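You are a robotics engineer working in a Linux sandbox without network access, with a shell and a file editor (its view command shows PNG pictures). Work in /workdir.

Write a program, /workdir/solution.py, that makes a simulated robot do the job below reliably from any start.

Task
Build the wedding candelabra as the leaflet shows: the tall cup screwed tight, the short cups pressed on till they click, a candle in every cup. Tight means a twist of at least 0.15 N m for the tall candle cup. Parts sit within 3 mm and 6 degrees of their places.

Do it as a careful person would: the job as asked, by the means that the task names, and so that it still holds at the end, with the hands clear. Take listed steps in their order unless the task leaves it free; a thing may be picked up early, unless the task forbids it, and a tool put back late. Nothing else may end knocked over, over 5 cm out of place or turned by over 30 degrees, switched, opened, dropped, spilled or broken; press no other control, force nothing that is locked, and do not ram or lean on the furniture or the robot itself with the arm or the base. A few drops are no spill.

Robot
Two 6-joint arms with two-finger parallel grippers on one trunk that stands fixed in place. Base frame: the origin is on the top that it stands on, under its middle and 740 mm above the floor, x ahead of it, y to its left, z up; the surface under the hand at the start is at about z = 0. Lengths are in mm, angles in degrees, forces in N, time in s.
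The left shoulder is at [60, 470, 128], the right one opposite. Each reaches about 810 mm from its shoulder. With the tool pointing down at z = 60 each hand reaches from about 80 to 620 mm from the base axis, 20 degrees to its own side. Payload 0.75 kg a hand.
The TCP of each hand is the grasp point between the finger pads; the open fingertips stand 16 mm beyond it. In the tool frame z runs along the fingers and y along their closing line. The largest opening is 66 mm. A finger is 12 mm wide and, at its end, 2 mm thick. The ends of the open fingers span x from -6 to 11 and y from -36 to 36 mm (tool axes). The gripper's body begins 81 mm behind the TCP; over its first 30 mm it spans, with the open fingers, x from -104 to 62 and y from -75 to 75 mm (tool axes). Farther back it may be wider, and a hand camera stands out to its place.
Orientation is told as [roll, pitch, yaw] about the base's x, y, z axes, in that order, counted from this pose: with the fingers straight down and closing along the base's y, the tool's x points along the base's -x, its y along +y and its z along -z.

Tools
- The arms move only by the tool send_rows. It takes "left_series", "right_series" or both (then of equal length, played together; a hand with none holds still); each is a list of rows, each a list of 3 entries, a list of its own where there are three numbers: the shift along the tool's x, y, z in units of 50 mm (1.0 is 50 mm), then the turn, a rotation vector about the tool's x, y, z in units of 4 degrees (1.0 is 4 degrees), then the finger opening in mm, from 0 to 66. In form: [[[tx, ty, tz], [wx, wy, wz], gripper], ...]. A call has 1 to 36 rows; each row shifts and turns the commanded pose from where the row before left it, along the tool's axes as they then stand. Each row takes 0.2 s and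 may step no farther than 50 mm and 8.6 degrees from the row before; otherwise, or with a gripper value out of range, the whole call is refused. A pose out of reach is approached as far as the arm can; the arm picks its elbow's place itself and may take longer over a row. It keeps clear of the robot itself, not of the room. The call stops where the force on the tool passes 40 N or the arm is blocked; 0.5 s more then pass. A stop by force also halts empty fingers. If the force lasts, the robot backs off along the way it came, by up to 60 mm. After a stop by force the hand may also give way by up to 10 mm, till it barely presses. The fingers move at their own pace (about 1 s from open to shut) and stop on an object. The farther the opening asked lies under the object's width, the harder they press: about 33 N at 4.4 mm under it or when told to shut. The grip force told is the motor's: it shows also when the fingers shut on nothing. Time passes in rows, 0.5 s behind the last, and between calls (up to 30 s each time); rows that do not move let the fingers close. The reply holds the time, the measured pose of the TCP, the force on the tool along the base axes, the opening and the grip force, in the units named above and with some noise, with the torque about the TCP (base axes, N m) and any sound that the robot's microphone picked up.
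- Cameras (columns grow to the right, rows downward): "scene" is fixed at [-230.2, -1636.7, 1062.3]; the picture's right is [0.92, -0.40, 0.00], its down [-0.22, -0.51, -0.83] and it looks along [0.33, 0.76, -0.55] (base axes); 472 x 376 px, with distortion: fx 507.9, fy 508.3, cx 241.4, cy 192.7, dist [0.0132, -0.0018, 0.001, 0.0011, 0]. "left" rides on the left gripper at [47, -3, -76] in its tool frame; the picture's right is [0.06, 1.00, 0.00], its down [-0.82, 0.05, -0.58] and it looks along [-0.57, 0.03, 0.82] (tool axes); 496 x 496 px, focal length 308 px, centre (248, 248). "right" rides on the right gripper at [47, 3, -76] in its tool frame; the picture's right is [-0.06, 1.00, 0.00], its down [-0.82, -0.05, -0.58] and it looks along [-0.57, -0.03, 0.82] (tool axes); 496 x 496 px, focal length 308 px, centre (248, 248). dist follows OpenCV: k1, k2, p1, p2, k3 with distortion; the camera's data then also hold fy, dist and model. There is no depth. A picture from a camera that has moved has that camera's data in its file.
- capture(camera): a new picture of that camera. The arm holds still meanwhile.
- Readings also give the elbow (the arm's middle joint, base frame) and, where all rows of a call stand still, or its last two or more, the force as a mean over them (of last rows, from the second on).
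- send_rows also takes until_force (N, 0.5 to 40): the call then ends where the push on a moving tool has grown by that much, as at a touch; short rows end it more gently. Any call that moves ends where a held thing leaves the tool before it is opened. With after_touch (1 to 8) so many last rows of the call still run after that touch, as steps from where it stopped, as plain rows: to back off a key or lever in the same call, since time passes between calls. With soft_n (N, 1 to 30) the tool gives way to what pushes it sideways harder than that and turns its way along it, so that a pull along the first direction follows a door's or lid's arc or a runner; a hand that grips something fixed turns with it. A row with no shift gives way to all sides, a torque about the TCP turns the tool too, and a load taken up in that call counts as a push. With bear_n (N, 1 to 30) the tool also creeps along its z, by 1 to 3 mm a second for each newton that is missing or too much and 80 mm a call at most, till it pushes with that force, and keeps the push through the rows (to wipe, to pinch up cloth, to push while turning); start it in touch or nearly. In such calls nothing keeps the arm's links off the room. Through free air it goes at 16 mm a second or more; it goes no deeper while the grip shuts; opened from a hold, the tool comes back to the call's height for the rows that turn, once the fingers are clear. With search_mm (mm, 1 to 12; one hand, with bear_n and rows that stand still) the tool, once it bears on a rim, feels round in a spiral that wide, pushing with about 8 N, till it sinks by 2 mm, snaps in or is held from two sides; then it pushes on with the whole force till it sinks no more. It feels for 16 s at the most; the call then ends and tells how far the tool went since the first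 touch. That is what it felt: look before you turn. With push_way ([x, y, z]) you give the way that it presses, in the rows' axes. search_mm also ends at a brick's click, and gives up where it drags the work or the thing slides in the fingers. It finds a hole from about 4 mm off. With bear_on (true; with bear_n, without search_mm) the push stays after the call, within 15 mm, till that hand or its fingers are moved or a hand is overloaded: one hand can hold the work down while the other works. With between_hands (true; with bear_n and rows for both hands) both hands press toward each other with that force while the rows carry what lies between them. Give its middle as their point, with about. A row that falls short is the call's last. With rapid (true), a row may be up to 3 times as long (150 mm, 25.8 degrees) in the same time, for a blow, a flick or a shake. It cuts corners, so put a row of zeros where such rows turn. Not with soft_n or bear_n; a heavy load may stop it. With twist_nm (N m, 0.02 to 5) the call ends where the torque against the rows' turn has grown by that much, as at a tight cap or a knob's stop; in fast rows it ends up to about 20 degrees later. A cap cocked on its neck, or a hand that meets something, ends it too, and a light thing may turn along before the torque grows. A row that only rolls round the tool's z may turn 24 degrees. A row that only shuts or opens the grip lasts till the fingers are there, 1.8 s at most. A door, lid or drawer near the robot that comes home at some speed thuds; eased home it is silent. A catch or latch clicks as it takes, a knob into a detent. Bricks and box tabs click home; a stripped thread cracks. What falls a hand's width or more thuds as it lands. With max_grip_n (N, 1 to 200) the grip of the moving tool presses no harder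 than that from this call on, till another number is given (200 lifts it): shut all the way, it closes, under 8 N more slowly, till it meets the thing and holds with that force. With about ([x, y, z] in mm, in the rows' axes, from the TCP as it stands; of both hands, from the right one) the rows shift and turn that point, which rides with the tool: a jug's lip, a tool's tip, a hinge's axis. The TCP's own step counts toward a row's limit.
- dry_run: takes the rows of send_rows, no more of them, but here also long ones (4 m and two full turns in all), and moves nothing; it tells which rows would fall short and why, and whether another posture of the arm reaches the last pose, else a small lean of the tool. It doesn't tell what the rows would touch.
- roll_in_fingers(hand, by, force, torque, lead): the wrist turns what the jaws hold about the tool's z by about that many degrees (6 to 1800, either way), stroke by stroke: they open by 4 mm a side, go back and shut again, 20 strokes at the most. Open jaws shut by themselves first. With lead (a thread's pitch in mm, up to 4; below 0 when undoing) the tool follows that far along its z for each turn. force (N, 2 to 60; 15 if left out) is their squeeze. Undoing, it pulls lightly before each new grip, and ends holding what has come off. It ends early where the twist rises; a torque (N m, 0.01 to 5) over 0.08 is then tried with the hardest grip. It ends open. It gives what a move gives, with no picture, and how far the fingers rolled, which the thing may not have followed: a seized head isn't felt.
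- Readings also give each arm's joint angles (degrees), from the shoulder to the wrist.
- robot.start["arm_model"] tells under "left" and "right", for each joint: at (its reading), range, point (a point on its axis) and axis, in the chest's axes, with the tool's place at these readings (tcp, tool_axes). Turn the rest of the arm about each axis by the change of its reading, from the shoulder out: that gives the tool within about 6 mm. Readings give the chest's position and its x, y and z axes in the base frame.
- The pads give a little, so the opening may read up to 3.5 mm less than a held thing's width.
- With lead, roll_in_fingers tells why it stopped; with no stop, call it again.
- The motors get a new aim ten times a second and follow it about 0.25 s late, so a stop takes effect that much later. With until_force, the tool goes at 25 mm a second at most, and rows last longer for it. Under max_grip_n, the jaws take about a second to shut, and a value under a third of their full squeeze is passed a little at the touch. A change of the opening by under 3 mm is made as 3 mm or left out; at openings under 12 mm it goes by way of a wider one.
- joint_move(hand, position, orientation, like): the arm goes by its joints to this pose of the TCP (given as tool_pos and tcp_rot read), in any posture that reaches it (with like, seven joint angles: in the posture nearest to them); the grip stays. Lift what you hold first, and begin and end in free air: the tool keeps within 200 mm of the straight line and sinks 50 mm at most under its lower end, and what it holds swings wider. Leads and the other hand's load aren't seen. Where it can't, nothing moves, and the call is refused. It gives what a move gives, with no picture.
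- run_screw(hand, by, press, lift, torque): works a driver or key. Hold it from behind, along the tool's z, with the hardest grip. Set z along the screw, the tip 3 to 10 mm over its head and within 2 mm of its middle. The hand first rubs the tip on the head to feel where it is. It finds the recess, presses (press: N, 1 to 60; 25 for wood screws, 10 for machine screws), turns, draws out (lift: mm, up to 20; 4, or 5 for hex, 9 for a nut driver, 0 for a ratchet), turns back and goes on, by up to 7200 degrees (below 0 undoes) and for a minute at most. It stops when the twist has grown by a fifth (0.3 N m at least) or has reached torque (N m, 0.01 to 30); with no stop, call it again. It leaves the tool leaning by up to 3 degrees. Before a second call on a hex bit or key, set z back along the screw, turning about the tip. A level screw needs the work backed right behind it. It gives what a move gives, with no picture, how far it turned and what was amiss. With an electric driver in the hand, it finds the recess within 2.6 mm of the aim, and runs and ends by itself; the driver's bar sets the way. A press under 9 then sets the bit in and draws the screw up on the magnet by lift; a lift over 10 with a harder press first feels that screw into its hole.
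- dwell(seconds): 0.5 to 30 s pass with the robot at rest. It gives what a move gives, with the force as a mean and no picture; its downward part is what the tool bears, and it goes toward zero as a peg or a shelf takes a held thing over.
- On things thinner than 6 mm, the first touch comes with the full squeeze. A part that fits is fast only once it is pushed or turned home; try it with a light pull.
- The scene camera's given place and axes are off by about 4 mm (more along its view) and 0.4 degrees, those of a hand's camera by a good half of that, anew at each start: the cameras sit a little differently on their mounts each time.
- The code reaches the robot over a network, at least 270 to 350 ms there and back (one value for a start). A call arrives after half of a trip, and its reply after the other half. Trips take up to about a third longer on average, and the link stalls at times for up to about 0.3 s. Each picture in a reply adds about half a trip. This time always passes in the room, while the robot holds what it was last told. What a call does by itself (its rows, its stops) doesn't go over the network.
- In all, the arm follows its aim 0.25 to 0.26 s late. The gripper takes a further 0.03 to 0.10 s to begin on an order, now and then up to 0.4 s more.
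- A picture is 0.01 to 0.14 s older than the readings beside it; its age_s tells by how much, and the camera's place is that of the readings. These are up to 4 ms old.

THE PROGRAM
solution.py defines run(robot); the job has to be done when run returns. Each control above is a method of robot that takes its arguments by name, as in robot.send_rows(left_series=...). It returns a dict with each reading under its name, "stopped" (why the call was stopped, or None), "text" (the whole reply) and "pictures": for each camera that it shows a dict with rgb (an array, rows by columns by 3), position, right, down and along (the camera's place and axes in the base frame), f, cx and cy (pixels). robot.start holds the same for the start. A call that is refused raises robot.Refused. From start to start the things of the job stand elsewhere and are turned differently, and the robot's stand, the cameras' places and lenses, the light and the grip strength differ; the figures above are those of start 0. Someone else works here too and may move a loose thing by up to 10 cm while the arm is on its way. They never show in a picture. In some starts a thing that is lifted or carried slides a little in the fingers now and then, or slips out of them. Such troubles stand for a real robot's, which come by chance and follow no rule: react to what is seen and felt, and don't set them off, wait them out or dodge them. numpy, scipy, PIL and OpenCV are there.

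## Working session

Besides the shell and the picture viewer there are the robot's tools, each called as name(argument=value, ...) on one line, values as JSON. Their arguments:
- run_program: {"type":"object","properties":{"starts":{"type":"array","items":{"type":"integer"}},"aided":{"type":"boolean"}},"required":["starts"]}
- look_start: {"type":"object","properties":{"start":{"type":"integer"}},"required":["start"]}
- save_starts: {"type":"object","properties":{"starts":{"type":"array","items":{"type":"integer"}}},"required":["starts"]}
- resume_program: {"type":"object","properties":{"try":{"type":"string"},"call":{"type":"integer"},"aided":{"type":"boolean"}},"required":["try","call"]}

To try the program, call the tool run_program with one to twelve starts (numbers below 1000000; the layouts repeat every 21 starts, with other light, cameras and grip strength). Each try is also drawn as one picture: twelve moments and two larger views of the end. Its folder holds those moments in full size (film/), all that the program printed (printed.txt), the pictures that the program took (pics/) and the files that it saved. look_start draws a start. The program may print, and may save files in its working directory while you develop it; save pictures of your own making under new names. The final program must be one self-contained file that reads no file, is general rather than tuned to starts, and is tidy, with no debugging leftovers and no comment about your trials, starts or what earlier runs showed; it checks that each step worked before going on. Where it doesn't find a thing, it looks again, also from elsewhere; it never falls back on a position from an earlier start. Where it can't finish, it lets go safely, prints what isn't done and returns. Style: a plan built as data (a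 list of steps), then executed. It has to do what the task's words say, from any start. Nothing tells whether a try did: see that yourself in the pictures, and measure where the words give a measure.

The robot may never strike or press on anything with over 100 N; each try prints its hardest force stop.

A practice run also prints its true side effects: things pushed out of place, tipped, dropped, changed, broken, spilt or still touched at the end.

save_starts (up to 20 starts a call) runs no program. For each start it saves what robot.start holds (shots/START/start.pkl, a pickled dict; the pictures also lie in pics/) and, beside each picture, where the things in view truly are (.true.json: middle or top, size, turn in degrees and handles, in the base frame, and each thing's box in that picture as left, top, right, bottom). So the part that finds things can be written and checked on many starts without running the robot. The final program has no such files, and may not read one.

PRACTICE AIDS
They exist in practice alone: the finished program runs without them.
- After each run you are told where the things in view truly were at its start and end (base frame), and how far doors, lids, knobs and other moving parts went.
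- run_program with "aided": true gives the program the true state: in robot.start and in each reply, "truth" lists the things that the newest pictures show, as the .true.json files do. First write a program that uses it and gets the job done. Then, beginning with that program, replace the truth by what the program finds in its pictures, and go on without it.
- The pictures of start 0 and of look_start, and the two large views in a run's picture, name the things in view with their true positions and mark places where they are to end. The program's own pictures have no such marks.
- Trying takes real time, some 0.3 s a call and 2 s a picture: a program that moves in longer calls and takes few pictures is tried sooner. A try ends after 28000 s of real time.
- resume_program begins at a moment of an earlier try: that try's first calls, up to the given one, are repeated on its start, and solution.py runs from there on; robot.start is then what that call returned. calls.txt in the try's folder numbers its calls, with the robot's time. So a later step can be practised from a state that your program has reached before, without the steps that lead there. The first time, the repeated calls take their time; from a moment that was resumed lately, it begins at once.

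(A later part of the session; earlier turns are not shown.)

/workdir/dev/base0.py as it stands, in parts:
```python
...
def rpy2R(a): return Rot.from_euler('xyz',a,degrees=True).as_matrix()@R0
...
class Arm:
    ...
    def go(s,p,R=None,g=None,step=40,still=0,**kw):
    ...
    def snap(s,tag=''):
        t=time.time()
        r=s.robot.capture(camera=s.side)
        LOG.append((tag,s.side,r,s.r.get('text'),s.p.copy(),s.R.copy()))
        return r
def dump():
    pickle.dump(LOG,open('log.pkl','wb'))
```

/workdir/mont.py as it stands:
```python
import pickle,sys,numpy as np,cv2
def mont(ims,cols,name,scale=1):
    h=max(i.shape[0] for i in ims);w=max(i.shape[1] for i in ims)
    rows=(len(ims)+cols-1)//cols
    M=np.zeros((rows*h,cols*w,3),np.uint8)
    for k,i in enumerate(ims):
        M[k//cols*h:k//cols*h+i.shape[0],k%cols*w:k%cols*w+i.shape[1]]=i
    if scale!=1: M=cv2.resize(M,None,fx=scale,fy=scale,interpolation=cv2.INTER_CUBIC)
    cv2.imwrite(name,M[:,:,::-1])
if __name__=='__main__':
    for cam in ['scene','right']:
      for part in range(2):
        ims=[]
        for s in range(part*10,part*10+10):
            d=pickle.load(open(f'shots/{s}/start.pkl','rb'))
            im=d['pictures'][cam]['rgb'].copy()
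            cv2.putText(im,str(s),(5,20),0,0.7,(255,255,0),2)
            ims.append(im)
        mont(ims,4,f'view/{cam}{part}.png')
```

View /workdir/runs/003_start0/film.png

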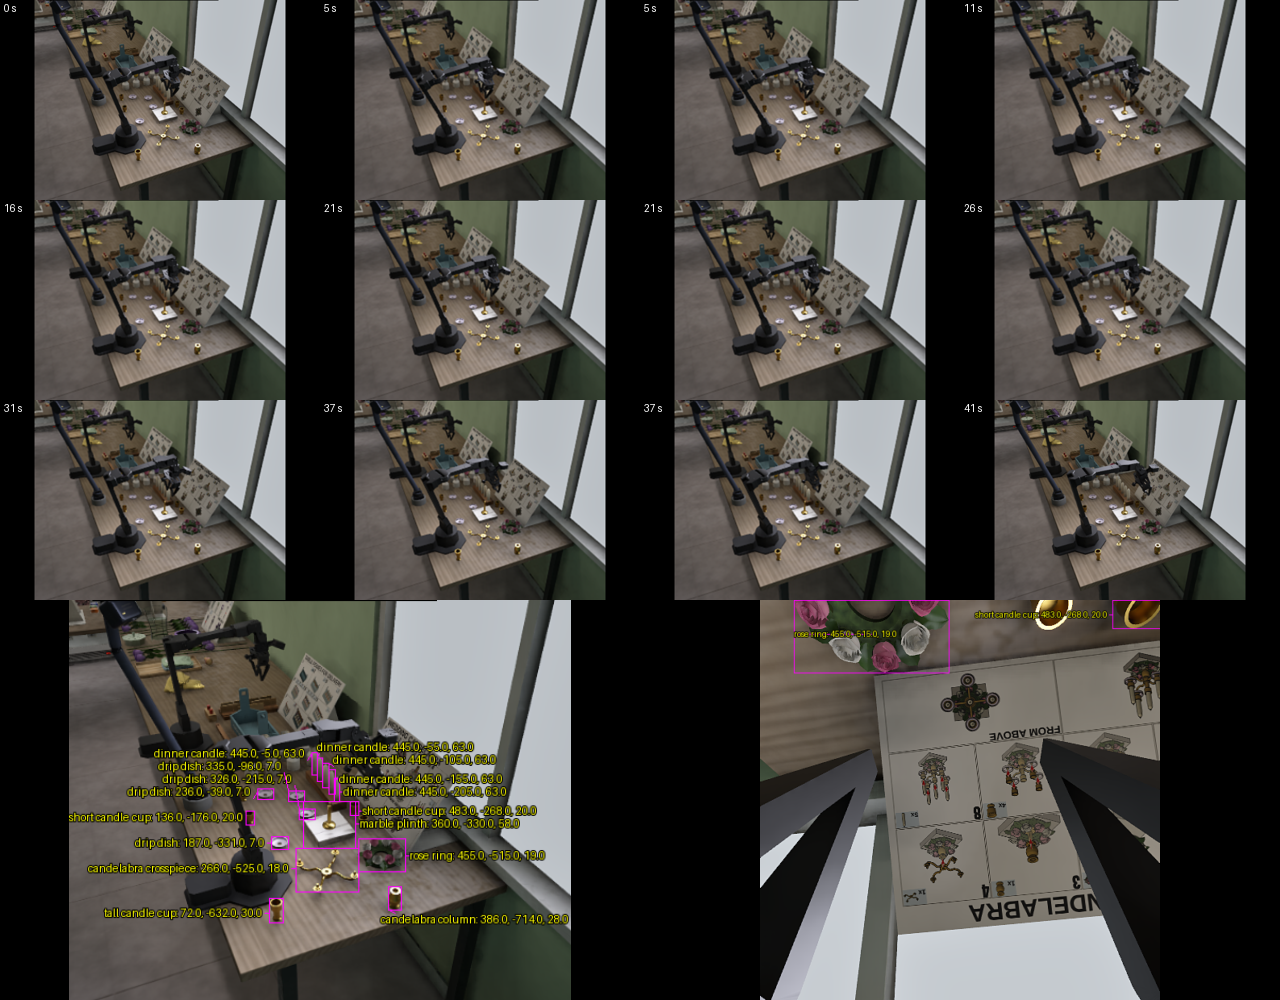

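```bash
cd /workdir; python3 - <<'E'
import pickle,cv2,numpy as np
from mont import mont
L=pickle.load(open('runs/003_start0/log.pkl','rb'))
ims=[l[2]['pictures']['right']['rgb'][::-1,::-1] for l in L[1:3]]
mont(ims,2,'view/a.png',2)
print(L[1][2]['taken'],{k:v for k,v in L[1][2]['pictures']['right'].items() if k!='rgb'}); print(L[1][3]); print([t for t in L[1][2]['truth']][:3])
E
```

```text
 {'position': array([ 327.3, -395.1,  295.3]), 'right': array([0.0567, 0.9981, 0.0222]), 'down': array([ 0.5127, -0.0482,  0.8572]), 'along': array([ 0.8567, -0.0373, -0.5145]), 'f': 308.2, 'cx': 248.0, 'cy': 248.0, 'age_s': 0.044}
clock: 36.9
left_tool_pos: [397.0, 470.5, 259.9]
left_tcp_rot: [0.1, 0.5, -0.1]
left_contact_force: [-0.4, -0.6, 0.0]
left_moment: [0.0, 0.01, -0.01]
left_finger_gap: 66.0
left_finger_force: 0.2
left_joint angles: [-0.1, -3.7, 0.0, 88.3, -0.1, 95.9, -0.2]
left_elbow: [99.9, 470.0, 431.2]
right_tool_pos: [401.4, -398.8, 245.4]
right_tcp_rot: [-0.4, -23.8, 0.2]
right_contact_force: [4.0, 1.1, 2.5]
right_moment: [0.01, 0.12, -0.01]
right_finger_gap: 66.0
right_finger_force: 0.0
right_joint angles: [15.4, -16.7, 0.0, 107.5, -7.0, 66.5, 16.8]
right_elbow: [32.1, -477.8, 432.1]
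right joints allow a turn about the tool's z of: [150.0, -190.0]
chest position: [0.1, 0.1, 128.1]
chest axes: [[1.0, 0.0, 0.0], [0.0, 1.0, 0.0], [0.0, 0.0, 1.0]]
[{'name': 'marble plinth', 'centre': [360.0, -330.0, 58.0], 'size': [130.0, 130.0, 116.0], 'yaw': -90.0, 'tilt': 0, 'foot_top_z': [0.0, 117.0]}, {'name': 'rose ring', 'centre': [455.0, -515.0, 19.0], 'size': [140.0, 140.0, 39.0], 'yaw': -90.0, 'tilt': 0, 'foot_top_z': [0.0, 39.0]}, {'name': 'candelabra column', 'centre': [386.0, -714.0, 28.0], 'size': [33.0, 31.0, 56.0], 'yaw': -175.0, 'tilt': 0, 'foot_top_z': [0.0, 56.0]}]
```

View /workdir/view/a.png

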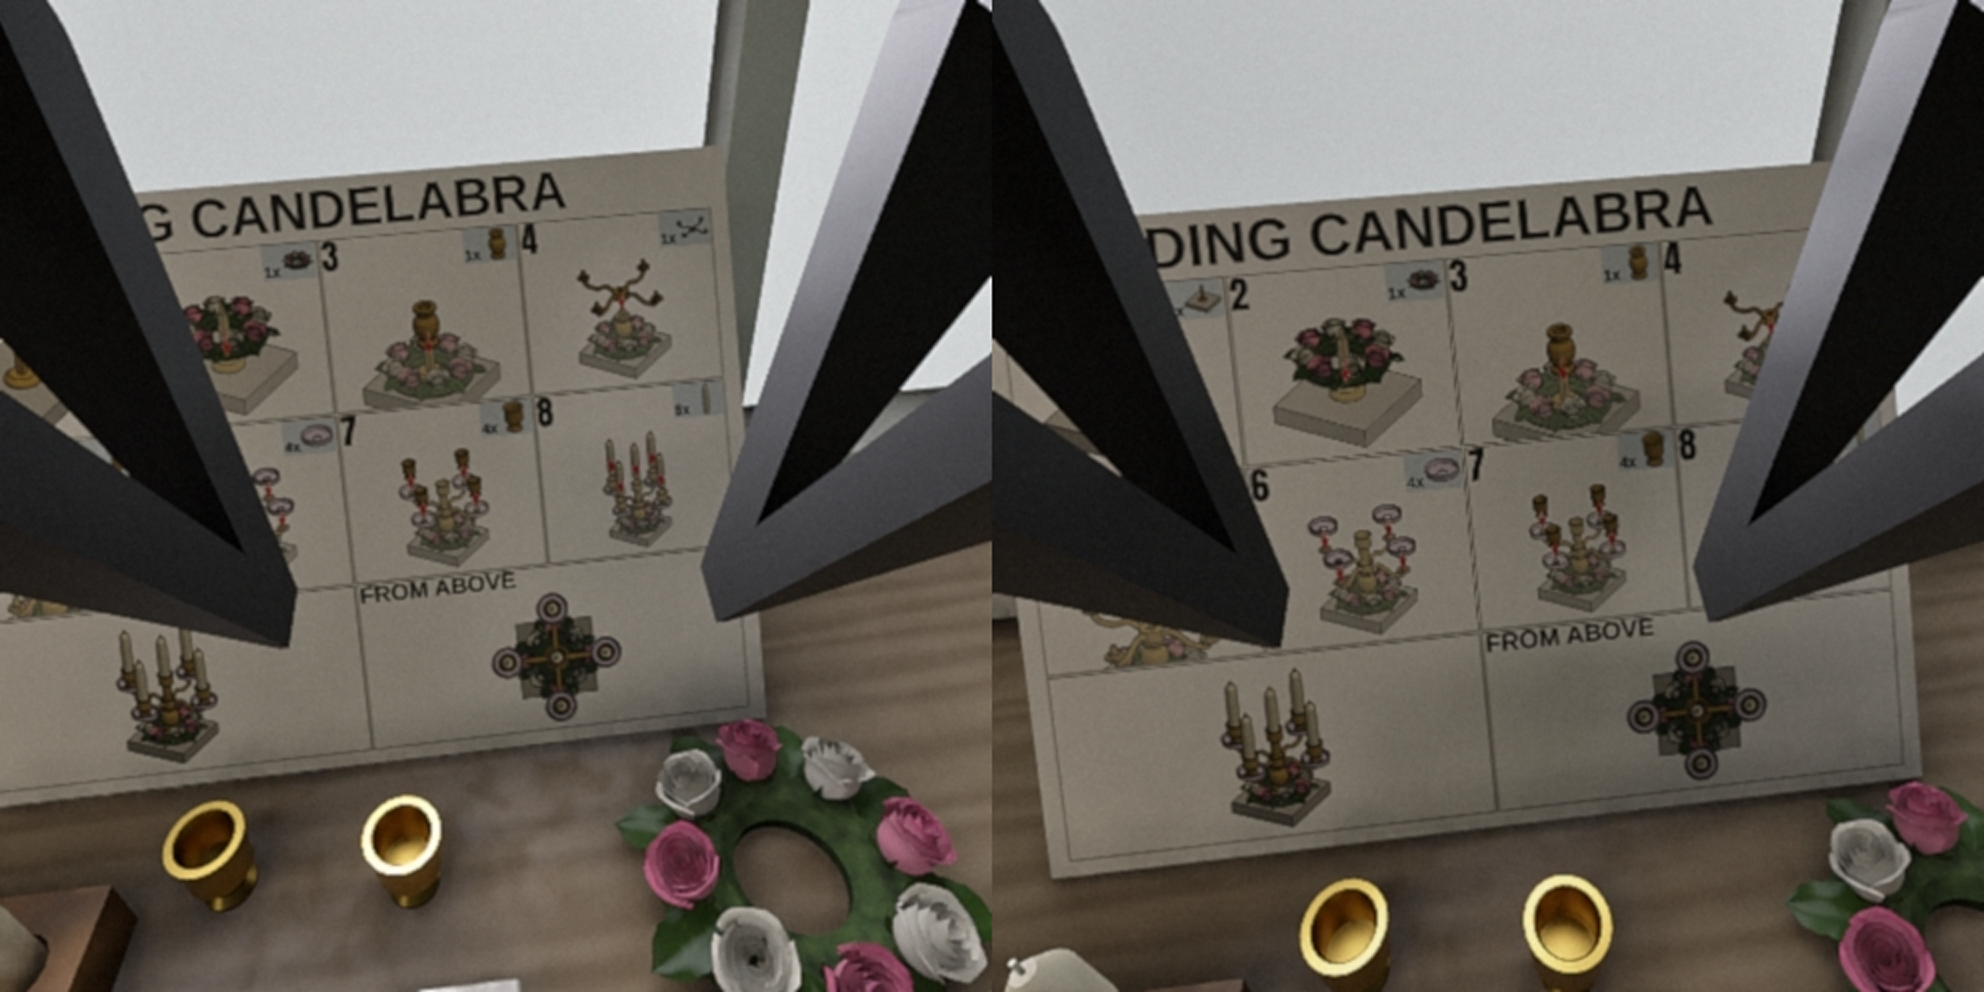

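```bash
cd /workdir; cat > dev/kin0.py <<'E'
SH={'right':np.array([60.,-470,128]),'left':np.array([60.,470,128])}
def rz(a): c,s=np.cos(a),np.sin(a); return np.array([[c,-s,0],[s,c,0],[0,0,1.]])
def ry(a): c,s=np.cos(a),np.sin(a); return np.array([[c,0,s],[0,1.,0],[-s,0,c]])
def rx(a): c,s=np.cos(a),np.sin(a); return np.array([[1.,0,0],[0,c,-s],[0,s,c]])
LU=np.hypot(60,300);AU=np.arctan2(60,300)
def fk(side,q):
    R=rz(q[0])@ry(q[1]);p=SH[side]+R@[60,0,300.]
    R=R@ry(q[2]);p=p+R@[0,0,300.]
    R=R@rz(q[3])@ry(q[4])@rz(q[5])
    return p+R@[0,0,199.7],R
def ik(side,p,R):
    w=p-R[:,2]*199.7-SH[side]
    q0=np.arctan2(w[1],w[0]);r=np.hypot(w[0],w[1]);d=np.hypot(r,w[2])
    c=(d*d-LU*LU-300**2)/(2*LU*300)
    if abs(c)>1: return None
    e=np.arccos(c)
    a=np.arctan2(r,w[2])-np.arctan2(300*np.sin(e),LU+300*np.cos(e))
    q1=a-AU;q2=e+AU
    M=(rz(q0)@ry(q1+q2)).T@R
    q4=np.arccos(np.clip(M[2,2],-1,1));q3=np.arctan2(M[1,2],M[0,2]);q5=np.arctan2(M[2,1],-M[2,0])
    return np.array([q0,q1,q2,q3,q4,q5])
E
cat dev/base0.py dev/kin0.py > solution.py; cat >> solution.py <<'E'
def run(robot):
    T={t['name']:t for t in robot.start['truth']}
    P=np.array(T['marble plinth']['centre']);P[2]=20
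    a=Arm(robot,'right');b=Arm(robot,'left')
    b.go([300,470,300])
    rng=np.random.default_rng(int(P[0]))
    a.go([a.p[0],a.p[1],260])
    n=0
    yaws=np.r_[np.linspace(0,-80,8),np.linspace(-80,170,30),np.linspace(170,0,12)]
    for yaw in yaws:
        for _ in range(2000):
            R=rz(np.radians(yaw))@rpy2R([rng.uniform(-25,25),rng.uniform(-25,25),0])
            al=R@np.array([-0.57,-0.03,0.82]);dn=R@np.array([-0.82,-0.05,-0.58]);rt=R@np.array([-.06,1,0])
            d=al+dn*rng.uniform(-.5,-.25)+rt*rng.uniform(-.3,.3);d/=np.linalg.norm(d)
            c=P-d*rng.uniform(260,360)
            p=c-R@[47,3,-76.]
            q=ik('right',p,R)
            if q is None or p[2]<170 or p[0]>450 or p[0]<170: continue
            qd=np.degrees(q)
            if qd[2]<30 or qd[4]>120 or qd[4]<25 or abs(qd[5])>165 or abs(qd[3])>60: continue
            break
        else: continue
        a.go(p,R,still=3);a.snap('cal')
    dump()
E
```

```text
(no output)
```

run_program(starts=[0,4,8], aided=true)

```text
start 0: the program ran to its end; ended at 144 s after 102 calls; force stops 0; side effects: none; picture: runs/004_start0/film.png
truly, at the start (base frame, mm): marble plinth middle [360.0, -330.0, 58.0], turned -90.0 degrees; rose ring middle [455.0, -515.0, 19.0], turned -90.0 degrees; candelabra column middle [386.0, -714.0, 28.0], turned -175.0 degrees; candelabra crosspiece middle [266.0, -525.0, 18.0], turned -42.0 degrees; drip dish middle [326.0, -215.0, 7.0], turned -122.0 degrees; drip dish middle [236.0, -39.0, 7.0], turned 98.0 degrees; drip dish middle [335.0, -96.0, 7.0], turned -129.0 degrees; drip dish middle [187.0, -331.0, 7.0], turned 112.0 degrees; dinner candle middle [445.0, -205.0, 63.0], turned -90.0 degrees; dinner candle middle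 [445.0, -155.0, 63.0], turned -90.0 degrees; dinner candle middle [445.0, -105.0, 63.0], turned -90.0 degrees; dinner candle middle [445.0, -55.0, 63.0], turned -90.0 degrees; dinner candle middle [445.0, -5.0, 63.0], turned -90.0 degrees; tall candle cup middle [72.0, -632.0, 30.0], turned 158.0 degrees; short candle cup middle [136.0, -176.0, 20.0], turned -161.0 degrees; short candle cup middle [483.0, -268.0, 20.0], turned -6.0 degrees
truly, at the end (base frame, mm): marble plinth middle [360.0, -330.0, 58.0], turned -90.0 degrees; rose ring middle [455.0, -515.0, 19.0], turned -90.0 degrees; candelabra column middle [386.0, -714.0, 28.0], turned -175.0 degrees; candelabra crosspiece middle [266.0, -525.0, 18.0], turned -42.0 degrees; drip dish middle [326.0, -215.0, 7.0], turned -122.0 degrees; drip dish middle [236.0, -39.0, 7.0], turned 98.0 degrees; drip dish middle [335.0, -96.0, 7.0], turned -129.0 degrees; drip dish middle [187.0, -331.0, 7.0], turned 112.0 degrees; dinner candle middle [445.0, -205.0, 63.0], turned -90.0 degrees; dinner candle middle [445.0, -155.0, 63.0], turned -90.0 degrees; dinner candle middle [445.0, -105.0, 63.0], turned -90.0 degrees; dinner candle middle [445.0, -55.0, 63.0], turned -90.0 degrees; dinner candle middle [445.0, -5.0, 63.0], turned -90.0 degrees; tall candle cup middle [72.0, -632.0, 30.0], turned 158.0 degrees; short candle cup middle [136.0, -176.0, 20.0], turned -161.0 degrees; short candle cup middle [483.0, -268.0, 20.0], turned -6.0 degrees
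17.9 -17.4 109.7] -> [0.3 0.3 0.8] [ 0.1 -0.  -0.3] None F [-4.2, 0.7, -2.0] [] 0.85 89.1
go right [ 367.7 -377.7  231.9] [-16.7 -12.8 118.3] -> [ 2.4 -0.  -4.4] [-0.4  1.1 -0.2] None F [5.8, 1.1, 2.5] [] 0.94 92.0
go right [ 396.8 -329.6  258.7] [ 16.7   5.9 126.9] -> [-1.2  0.2 -0.3] [-0.4 -0.2  0.1] None F [-6.3, -3.0, -3.2] [] 0.99 95.1
go right [ 341.2 -359.5  206.9] [-18.4   9.8 135.5] -> [ 1.9  0.3 -2.3] [-0.9  0.7  0.3] None F [4.0, 2.2, 1.6] [] 0.99 98.2
go right [ 370.7 -293.4  275.2] [  1.5   9.1 144.1] -> [-1.3 -1.1 -0.9] [-0.3 -0.2 -0.1] None F [-4.5, -3.8, -3.5] [] 0.78 100.7
go right [ 319.8 -338.1  271.5] [  2.4   7.1 152.8] -> [ 3.   3.3 -3.7] [-0.9  0.6  0.2] None F [4.0, 1.9, 2.6] [] 0.66 103.0
go right [ 316.8 -201.1  257.9] [  5.4  22.8 161.4] -> [ 0.3 -1.3 -2.3] [-0.8  0.3  0.2] None F [-2.5, -5.2, -3.0] [] 0.89 105.7
go right [ 329.2 -351.2  203.9] [-19.5  23.4 170. ] -> [ 0.7  1.5 -2.2] [-0.5  0.5  0.5] None F [4.3, 1.8, 1.5] [] 1.08 108.7
go right [ 422.7 -362.9  205.2] [ 10.  -17.7 170. ] -> [-1.1  2.2  1.3] [-0.3 -0.1  0.4] None F [-7.2, -2.2, -2.8] [] 1.17 112.2
go right [ 417.  -379.9  249.8] [  4.8  -7.9 154.5] -> [ 4.5  2.6 -8.1] [-0.7  1.3  0.3] None F [5.8, 2.4, 3.6] [] 0.76 114.6
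go right [ 267.1 -370.9  184.4] [-11.8  12.1 139.1] -> [ 2.7  1.7 -1. ] [-0.4  0.3  0.1] None F [3.2, 1.7, 2.4] [] 0.92 117.5
go right [ 408.3 -268.1  192.9] [  9.8   8.4 123.6] -> [ 0.3  1.2 -0.4] [-0.6  0.   0.5] None F [-6.7, -3.2, -3.0] [] 0.92 120.4
go right [ 422.9 -379.1  195.7] [ 12.4 -18.5 108.2] -> [ 3.5  0.3 -4.6] [-0.4  0.2  0.2] None F [5.1, 1.2, 1.8] [] 0.89 123.3
go right [ 410.  -364.6  282.1] [ 0.6  7.1 92.7] -> [  4.5   1.6 -13.2] [-0.6  1.9  0.2] None F [-0.9, -0.6, -4.2] [] 0.88 126.2
go right [ 207.7 -394.9  189. ] [-24.6 -20.2  77.3] -> [ 1.  -0.6  2.8] [-0.4 -0.2  0.3] None F [1.8, 1.8, 2.9] [] 1.05 129.3
go right [ 285.5 -410.4  231.3] [ -1.  -16.1  61.8] -> [-0.8 -0.2  0.1] [-0.4 -0.3  0.4] None F [-4.2, 0.8, -3.2] [] 0.97 132.0
go right [ 346.  -422.2  199. ] [ 20.6 -19.4  46.4] -> [-1.1 -0.1 -1. ] [-0.2 -0.2  0.4] None F [-5.5, 0.9, -2.0] [] 1.15 134.7
go right [ 436.  -417.   225.4] [ 9.9 15.3 30.9] -> [-0.  -0.2  0.1] [ 0.  -0.1 -0. ] None F [-7.0, -1.4, -3.8] [] 1.02 137.8
go right [ 335.3 -361.9  267.8] [-5.2  1.6 15.5] -> [ 4.1  2.6 -4.8] [-0.4  0.9  0.3] None F [5.9, 1.7, 2.7] [] 0.99 140.6
go right [ 262.9 -344.1  207.8] [  6.9 -21.3  -0. ] -> [ 1.4 -0.1 -1.6] [-0.6  0.2  0.2] None F [4.0, 2.7, 3.0] [] 1.12 143.5

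start 4: the program ran to its end; ended at 151 s after 102 calls; force stops 0; side effects: none; picture: runs/004_start4/film.png
truly, at the start (base frame, mm): marble plinth middle [360.0, -130.0, 58.0], turned -90.0 degrees; rose ring middle [455.0, -315.0, 19.0], turned -90.0 degrees; candelabra column middle [397.0, -509.0, 28.0], turned -35.0 degrees; candelabra crosspiece middle [276.0, -319.0, 18.0], turned -33.0 degrees; drip dish middle [324.0, -1.0, 7.0], turned 52.0 degrees; drip dish middle [209.0, -90.0, 7.0], turned -21.0 degrees; drip dish middle [558.0, 169.0, 7.0], turned 0.0 degrees; drip dish middle [144.0, 127.0, 7.0], turned 85.0 degrees; dinner candle middle [431.0, -3.0, 63.0], turned -88.0 degrees; dinner candle middle [430.0, 47.0, 63.0], turned -88.0 degrees; dinner candle middle [428.0, 97.0, 63.0], turned -88.0 degrees; dinner candle middle [427.0, 147.0, 63.0], turned -88.0 degrees; dinner candle middle [425.0, 197.0, 63.0], turned -88.0 degrees; tall candle cup middle [193.0, -541.0, 30.0], turned 100.0 degrees; short candle cup middle [136.0, -29.0, 20.0], turned 95.0 degrees; short candle cup middle [474.0, -158.0, 20.0], turned -59.0 degrees
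truly, at the end (base frame, mm): marble plinth middle [360.0, -130.0, 58.0], turned -90.0 degrees; rose ring middle [455.0, -315.0, 19.0], turned -90.0 degrees; candelabra column middle [397.0, -509.0, 28.0], turned -35.0 degrees; candelabra crosspiece middle [276.0, -319.0, 18.0], turned -33.0 degrees; drip dish middle [324.0, -1.0, 7.0], turned 52.0 degrees; drip dish middle [209.0, -90.0, 7.0], turned -21.0 degrees; drip dish middle [558.0, 169.0, 7.0], turned 0.0 degrees; drip dish middle [144.0, 127.0, 7.0], turned 85.0 degrees; dinner candle middle [431.0, -3.0, 63.0], turned -88.0 degrees; dinner candle middle [430.0, 47.0, 63.0], turned -88.0 degrees; dinner candle middle [428.0, 97.0, 63.0], turned -88.0 degrees; dinner candle middle [427.0, 147.0, 63.0], turned -88.0 degrees; dinner candle middle [425.0, 197.0, 63.0], turned -88.0 degrees; tall candle cup middle [193.0, -541.0, 30.0], turned 100.0 degrees; short candle cup middle [136.0, -29.0, 20.0], turned 95.0 degrees; short candle cup middle [474.0, -158.0, 20.0], turned -59.0 degrees
-11.8  12.1 109.7] -> [-0.9  0.9  6. ] [ 0.7 -0.5 -0.2] None F [0.6, 0.9, 2.0] [] 0.88 95.8
go right [ 430.6 -167.3  195.7] [ 12.4 -18.5 118.3] -> [-1.6  0.9  1.5] [ 0.2 -0.3 -0.2] None F [-4.0, -3.0, -1.2] [] 0.98 99.0
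go right [ 310.8 -288.   189. ] [-24.6 -20.2 126.9] -> [-0.7  0.3 -1.5] [0.2 0.2 0. ] None F [4.0, 1.4, 2.6] [] 0.99 102.2
go right [ 416.2 -224.1  231.3] [ -1.  -16.1 135.5] -> [-1.  -2.1  2.7] [ 0.5 -0.3 -0.1] None F [-5.4, -3.2, -2.9] [] 0.94 105.0
go right [ 400.3 -129.3  267.8] [ -5.2   1.6 144.1] -> [ 1.1 -2.5  1.5] [ 0.6 -0.  -0. ] None F [-6.9, -7.0, -4.8] [] 0.77 107.7
go right [ 279.1 -162.8  252. ] [ -7.7  18.6 152.8] -> [ 2.5  1.6 -5.1] [-0.8  0.4 -0.2] None F [2.6, 5.7, 3.5] [] 0.81 110.5
go right [ 269.9 -113.6  245.3] [-11.5  23.  161.4] -> [-0.3 -4.3  2.3] [-0.  -0.3 -0.5] None F [-1.7, -5.3, -2.2] [] 0.69 113.0
go right [ 372.5 -227.1  222.4] [-16.9   2.1 170. ] -> [-2.7 -3.3  2.8] [ 0.5 -0.  -0.1] None F [-4.6, -2.8, -2.8] [] 1.0 115.9
go right [ 332.3 -269.8  253.1] [-12.1  12.4 170. ] -> [ 3.1 -0.9 -1.2] [ 0.5  0.3 -0.1] None F [4.5, 2.1, 1.7] [] 0.76 118.3
go right [ 339.2 -204.5  187.8] [-13.5  -2.8 154.5] -> [-3.  -4.1  2.8] [ 0.2 -0.3 -0.2] None F [-2.8, -2.6, -1.1] [] 0.89 121.1
go right [ 288.7 -189.2  191.9] [-12.2   7.2 139.1] -> [ 1.5  1.7 -3.2] [ 0.1 -0.1 -0.2] None F [2.9, 3.9, 0.7] [] 0.8 123.8
go right [ 300.4 -252.   252.7] [ -9.  -17.1 123.6] -> [-0.8 -0.3 -7.5] [-0.5  0.9 -0.2] None F [0.2, 0.2, -4.4] [] 0.92 126.9
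go right [ 448.3 -169.2  187.8] [  0.3 -17.9 108.2] -> [-4.3 -0.7  2.4] [ 0.4 -0.2  0.2] None F [-5.5, -2.4, -2.2] [] 0.9 129.8
go right [ 262.2 -214.1  187.9] [ -7.3 -18.1  92.7] -> [ 0.5 -0.8 -2. ] [-0.3  0.2 -0.2] None F [4.2, 3.9, 1.9] [] 0.94 132.9
go right [296.5 -91.4 209.5] [-1.9  6.9 77.3] -> [-0.7 -1.6  3. ] [ 0.4 -0.5  0.1] None F [-4.1, -6.9, -3.6] [] 0.92 135.9
go right [ 288.  -165.9  191.5] [  5.6 -11.7  61.8] -> [ 0.8  2.9 -4.9] [-0.7  0.4 -0.1] None F [4.5, 4.6, 1.9] [] 0.96 138.8
go right [ 311.6 -106.3  243.5] [-18.2   0.3  46.4] -> [ 0.  -1.1  1.8] [ 0.1 -0.3 -0.1] None F [-2.9, -7.4, -4.7] [] 1.28 141.8
go right [ 226.3 -145.4  227.1] [ -7.1 -15.6  30.9] -> [ 2.5  0.6 -4.2] [-0.9  0.   0.1] None F [1.4, 5.3, 2.7] [] 1.17 144.7
go right [ 327.  -226.7  265.1] [ 9.1  3.8 15.5] -> [-3.5 -2.1  0.8] [ 0.4 -0.2 -0.1] None F [-4.9, -2.9, -4.0] [] 1.1 147.7
go right [252.9 -47.7 234.6] [-17.7 -10.2   0. ] -> [-0.8 -1.6  0.3] [ 0.2 -0.4  0.1] None F [-2.3, -9.1, -4.7] [] 1.03 150.7

start 8: the program ran to its end; ended at 151 s after 102 calls; force stops 0; side effects: none; picture: runs/004_start8/film.png
truly, at the start (base frame, mm): marble plinth middle [330.0, -211.0, 58.0], turned -90.0 degrees; rose ring middle [455.0, -415.0, 19.0], turned -90.0 degrees; candelabra column middle [502.0, -529.0, 28.0], turned 106.0 degrees; candelabra crosspiece middle [264.0, -437.0, 18.0], turned -32.0 degrees; drip dish middle [127.0, -114.0, 7.0], turned -131.0 degrees; drip dish middle [195.0, 105.0, 7.0], turned 0.0 degrees; drip dish middle [376.0, -93.0, 7.0], turned 154.0 degrees; drip dish middle [350.0, 94.0, 7.0], turned -97.0 degrees; dinner candle middle [457.0, -114.0, 63.0], turned -90.0 degrees; dinner candle middle [457.0, -64.0, 63.0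], turned -90.0 degrees; dinner candle middle [457.0, -14.0, 63.0], turned -90.0 degrees; dinner candle middle [457.0, 36.0, 63.0], turned -90.0 degrees; dinner candle middle [457.0, 86.0, 63.0], turned -90.0 degrees; tall candle cup middle [480.0, -590.0, 30.0], turned 81.0 degrees; short candle cup middle [314.0, -8.0, 20.0], turned -107.0 degrees; short candle cup middle [165.0, -193.0, 20.0], turned 177.0 degrees
truly, at the end (base frame, mm): marble plinth middle [330.0, -211.0, 58.0], turned -90.0 degrees; rose ring middle [455.0, -415.0, 19.0], turned -90.0 degrees; candelabra column middle [502.0, -529.0, 28.0], turned 106.0 degrees; candelabra crosspiece middle [264.0, -437.0, 18.0], turned -32.0 degrees; drip dish middle [127.0, -114.0, 7.0], turned -131.0 degrees; drip dish middle [195.0, 105.0, 7.0], turned 0.0 degrees; drip dish middle [376.0, -93.0, 7.0], turned 154.0 degrees; drip dish middle [350.0, 94.0, 7.0], turned -97.0 degrees; dinner candle middle [457.0, -114.0, 63.0], turned -90.0 degrees; dinner candle middle [457.0, -64.0, 63.0], turned -90.0 degrees; dinner candle middle [457.0, -14.0, 63.0], turned -90.0 degrees; dinner candle middle [457.0, 36.0, 63.0], turned -90.0 degrees; dinner candle middle [457.0, 86.0, 63.0], turned -90.0 degrees; tall candle cup middle [480.0, -590.0, 30.0], turned 81.0 degrees; short candle cup middle [314.0, -8.0, 20.0], turned -107.0 degrees; short candle cup middle [165.0, -193.0, 20.0], turned 177.0 degrees
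  9.3 109.7] -> [ 1.   0.6 -4.1] [-0.6  0.5 -0.1] None F [3.4, 3.2, 2.0] [] 1.0 95.1
go right [ 380.8 -238.9  242.2] [  7.2 -11.4 118.3] -> [-1.6  0.8  0.9] [-0.1 -0.4 -0.2] None F [-5.7, -2.0, -2.5] [] 0.91 98.1
go right [ 271.1 -194.6  263.9] [ -8.4  12.4 126.9] -> [ 2.1  3.7 -5.6] [-0.7  0.6 -0.1] None F [3.0, 4.5, 2.4] [] 0.92 101.1
go right [ 319.3 -194.7  240.4] [ -0.2   5.  135.5] -> [-1.6 -0.3  2.8] [ 0.3 -0.2  0. ] None F [-4.0, -2.8, -2.8] [] 0.69 103.5
go right [ 374.8 -262.5  267. ] [ 10.8 -10.1 144.1] -> [-1.9 -0.3  4. ] [ 0.4 -0.2  0.2] None F [-4.7, -3.5, -4.2] [] 0.83 106.0
go right [ 359.6 -191.   196.8] [ 20.8  -2.7 152.8] -> [-2.4 -0.8  3.3] [ 0.1  0.1 -0.2] None F [-4.8, -4.7, -1.6] [] 0.77 108.6
go right [ 347.7 -139.1  227.3] [ 21.3   5.  161.4] -> [-0.7  0.2  3.7] [ 0.3 -0.1 -0.2] None F [-4.9, -6.5, -3.3] [] 0.69 111.0
go right [ 356.1 -218.4  255. ] [  7.2   0.3 170. ] -> [ 1.4  5.2 -7.7] [-0.9  0.8 -0.2] None F [5.0, 4.5, 3.3] [] 0.77 113.6
go right [ 258.3 -165.4  275. ] [ 24.  18. 170.] -> [-0.9 -1.1  2.1] [ 0.1 -0.4  0.1] None F [-1.3, -5.9, -3.7] [] 0.92 116.4
go right [ 399.4 -258.7  178.9] [-17.3 -14.  154.5] -> [-1.3 -0.3  6.6] [ 0.1 -0.5  0.3] None F [-0.2, 0.3, 2.8] [] 1.15 120.0
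go right [ 293.2 -204.7  248.4] [ -6.5  18.  139.1] -> [-2.4 -0.9 -3.9] [-0.5  0.2  0.3] None F [-1.1, -2.7, -3.8] [] 1.17 123.2
go right [ 447.7 -265.6  214.6] [ -4.1 -13.3 123.6] -> [-1.2 -0.5  1.7] [ 0.3 -0.1 -0.1] None F [-6.1, -2.1, -2.9] [] 0.9 126.2
go right [ 213.8 -159.3  244.7] [-17.8  21.8 108.2] -> [-0.  -3.4  2.5] [ 0.  -0.1 -0. ] None F [-0.9, -4.3, -2.4] [] 1.02 129.6
go right [ 384.  -215.4  237. ] [ 7.3  7.7 92.7] -> [-0.5  0.7  1.9] [ 0.2 -0.2  0.1] None F [-5.3, -4.4, -3.2] [] 1.18 132.8
go right [ 314.  -178.5  243.9] [ 4.  20.7 77.3] -> [0.6 0.6 1.5] [ 0.5 -0.2  0.2] None F [-3.5, -5.2, -3.8] [] 0.77 135.3
go right [ 261.  -253.2  210.3] [-11.5 -21.4  61.8] -> [ 0.9  0.9 -1.7] [-0.2  0.5  0. ] None F [2.9, 3.3, 2.0] [] 1.56 138.7
go right [ 322.8 -287.7  233.5] [20.3 -5.7 46.4] -> [-1.6 -2.4  1.2] [ 0.2 -0.2  0.1] None F [-4.9, -0.9, -3.0] [] 1.11 141.9
go right [ 334.1 -223.6  243.3] [ 3.8  6.2 30.9] -> [-0.5 -2.   3. ] [ 0.1 -0.3 -0.1] None F [-4.2, -3.7, -2.6] [] 0.89 144.7
go right [ 383.4 -265.4  184.5] [ 0.2 22.4 15.5] -> [-1.2 -1.   2. ] [ 0.2 -0.1  0.5] None F [-6.1, -2.4, -2.3] [] 0.95 147.4
go right [ 255.6 -151.6  245.4] [ -8.5 -11.6   0. ] -> [ 0.4 -1.1 -8. ] [-1.2  0.5  0.3] None F [0.9, 0.3, -2.6] [] 1.11 150.6
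```

```bash
cd /workdir; ls runs; tail -5 runs/*start4/printed.txt
```

```text
002_start1
003_start0
004_start0
004_start4
004_start8
go right [ 288.  -165.9  191.5] [  5.6 -11.7  61.8] -> [ 0.8  2.9 -4.9] [-0.7  0.4 -0.1] None F [4.5, 4.6, 1.9] [] 0.96 138.8
go right [ 311.6 -106.3  243.5] [-18.2   0.3  46.4] -> [ 0.  -1.1  1.8] [ 0.1 -0.3 -0.1] None F [-2.9, -7.4, -4.7] [] 1.28 141.8
go right [ 226.3 -145.4  227.1] [ -7.1 -15.6  30.9] -> [ 2.5  0.6 -4.2] [-0.9  0.   0.1] None F [1.4, 5.3, 2.7] [] 1.17 144.7
go right [ 327.  -226.7  265.1] [ 9.1  3.8 15.5] -> [-3.5 -2.1  0.8] [ 0.4 -0.2 -0.1] None F [-4.9, -2.9, -4.0] [] 1.1 147.7
go right [252.9 -47.7 234.6] [-17.7 -10.2   0. ] -> [-0.8 -1.6  0.3] [ 0.2 -0.4  0.1] None F [-2.3, -9.1, -4.7] [] 1.03 150.7
```

```bash
cd /workdir; cat > dev/ana.py <<'E'
import pickle,cv2,numpy as np,sys
sys.path.insert(0,'/workdir')
from mont import mont
from scipy.spatial.transform import Rotation as Rot
exec(open('/workdir/dev/base0.py').read());exec(open('/workdir/dev/kin0.py').read())
def camRt(p):
    R=np.c_[p['right'],p['down'],p['along']];u,s,vt=np.linalg.svd(R);return u@vt,np.array(p['position'],float)
def proj(R,c,X,f=308.2):
    Y=(np.atleast_2d(X)-c)@R
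    return Y[:,:2]/Y[:,2:]*f+247.5
E
python3 - <<'E'
exec(open('dev/ana.py').read())
L=pickle.load(open('runs/004_start0/log.pkl','rb'))
ims=[]
for l in L[::4][:12]:
    p=l[2]['pictures']['right'];R,c=camRt(p);im=p['rgb'].copy()
    X=np.array([[-65,-65,24],[65,-65,24],[65,65,24],[-65,65,24],[0,0,117]])+[360,-330,0]
    u=proj(R,c,X)
    cv2.polylines(im,[np.int32(u[:4])],True,(255,0,0));cv2.circle(im,tuple(np.int32(u[4])),3,(0,255,0))
    ims.append(im)
mont(ims,4,'view/a.png')
E
```

```text
(no output)
```

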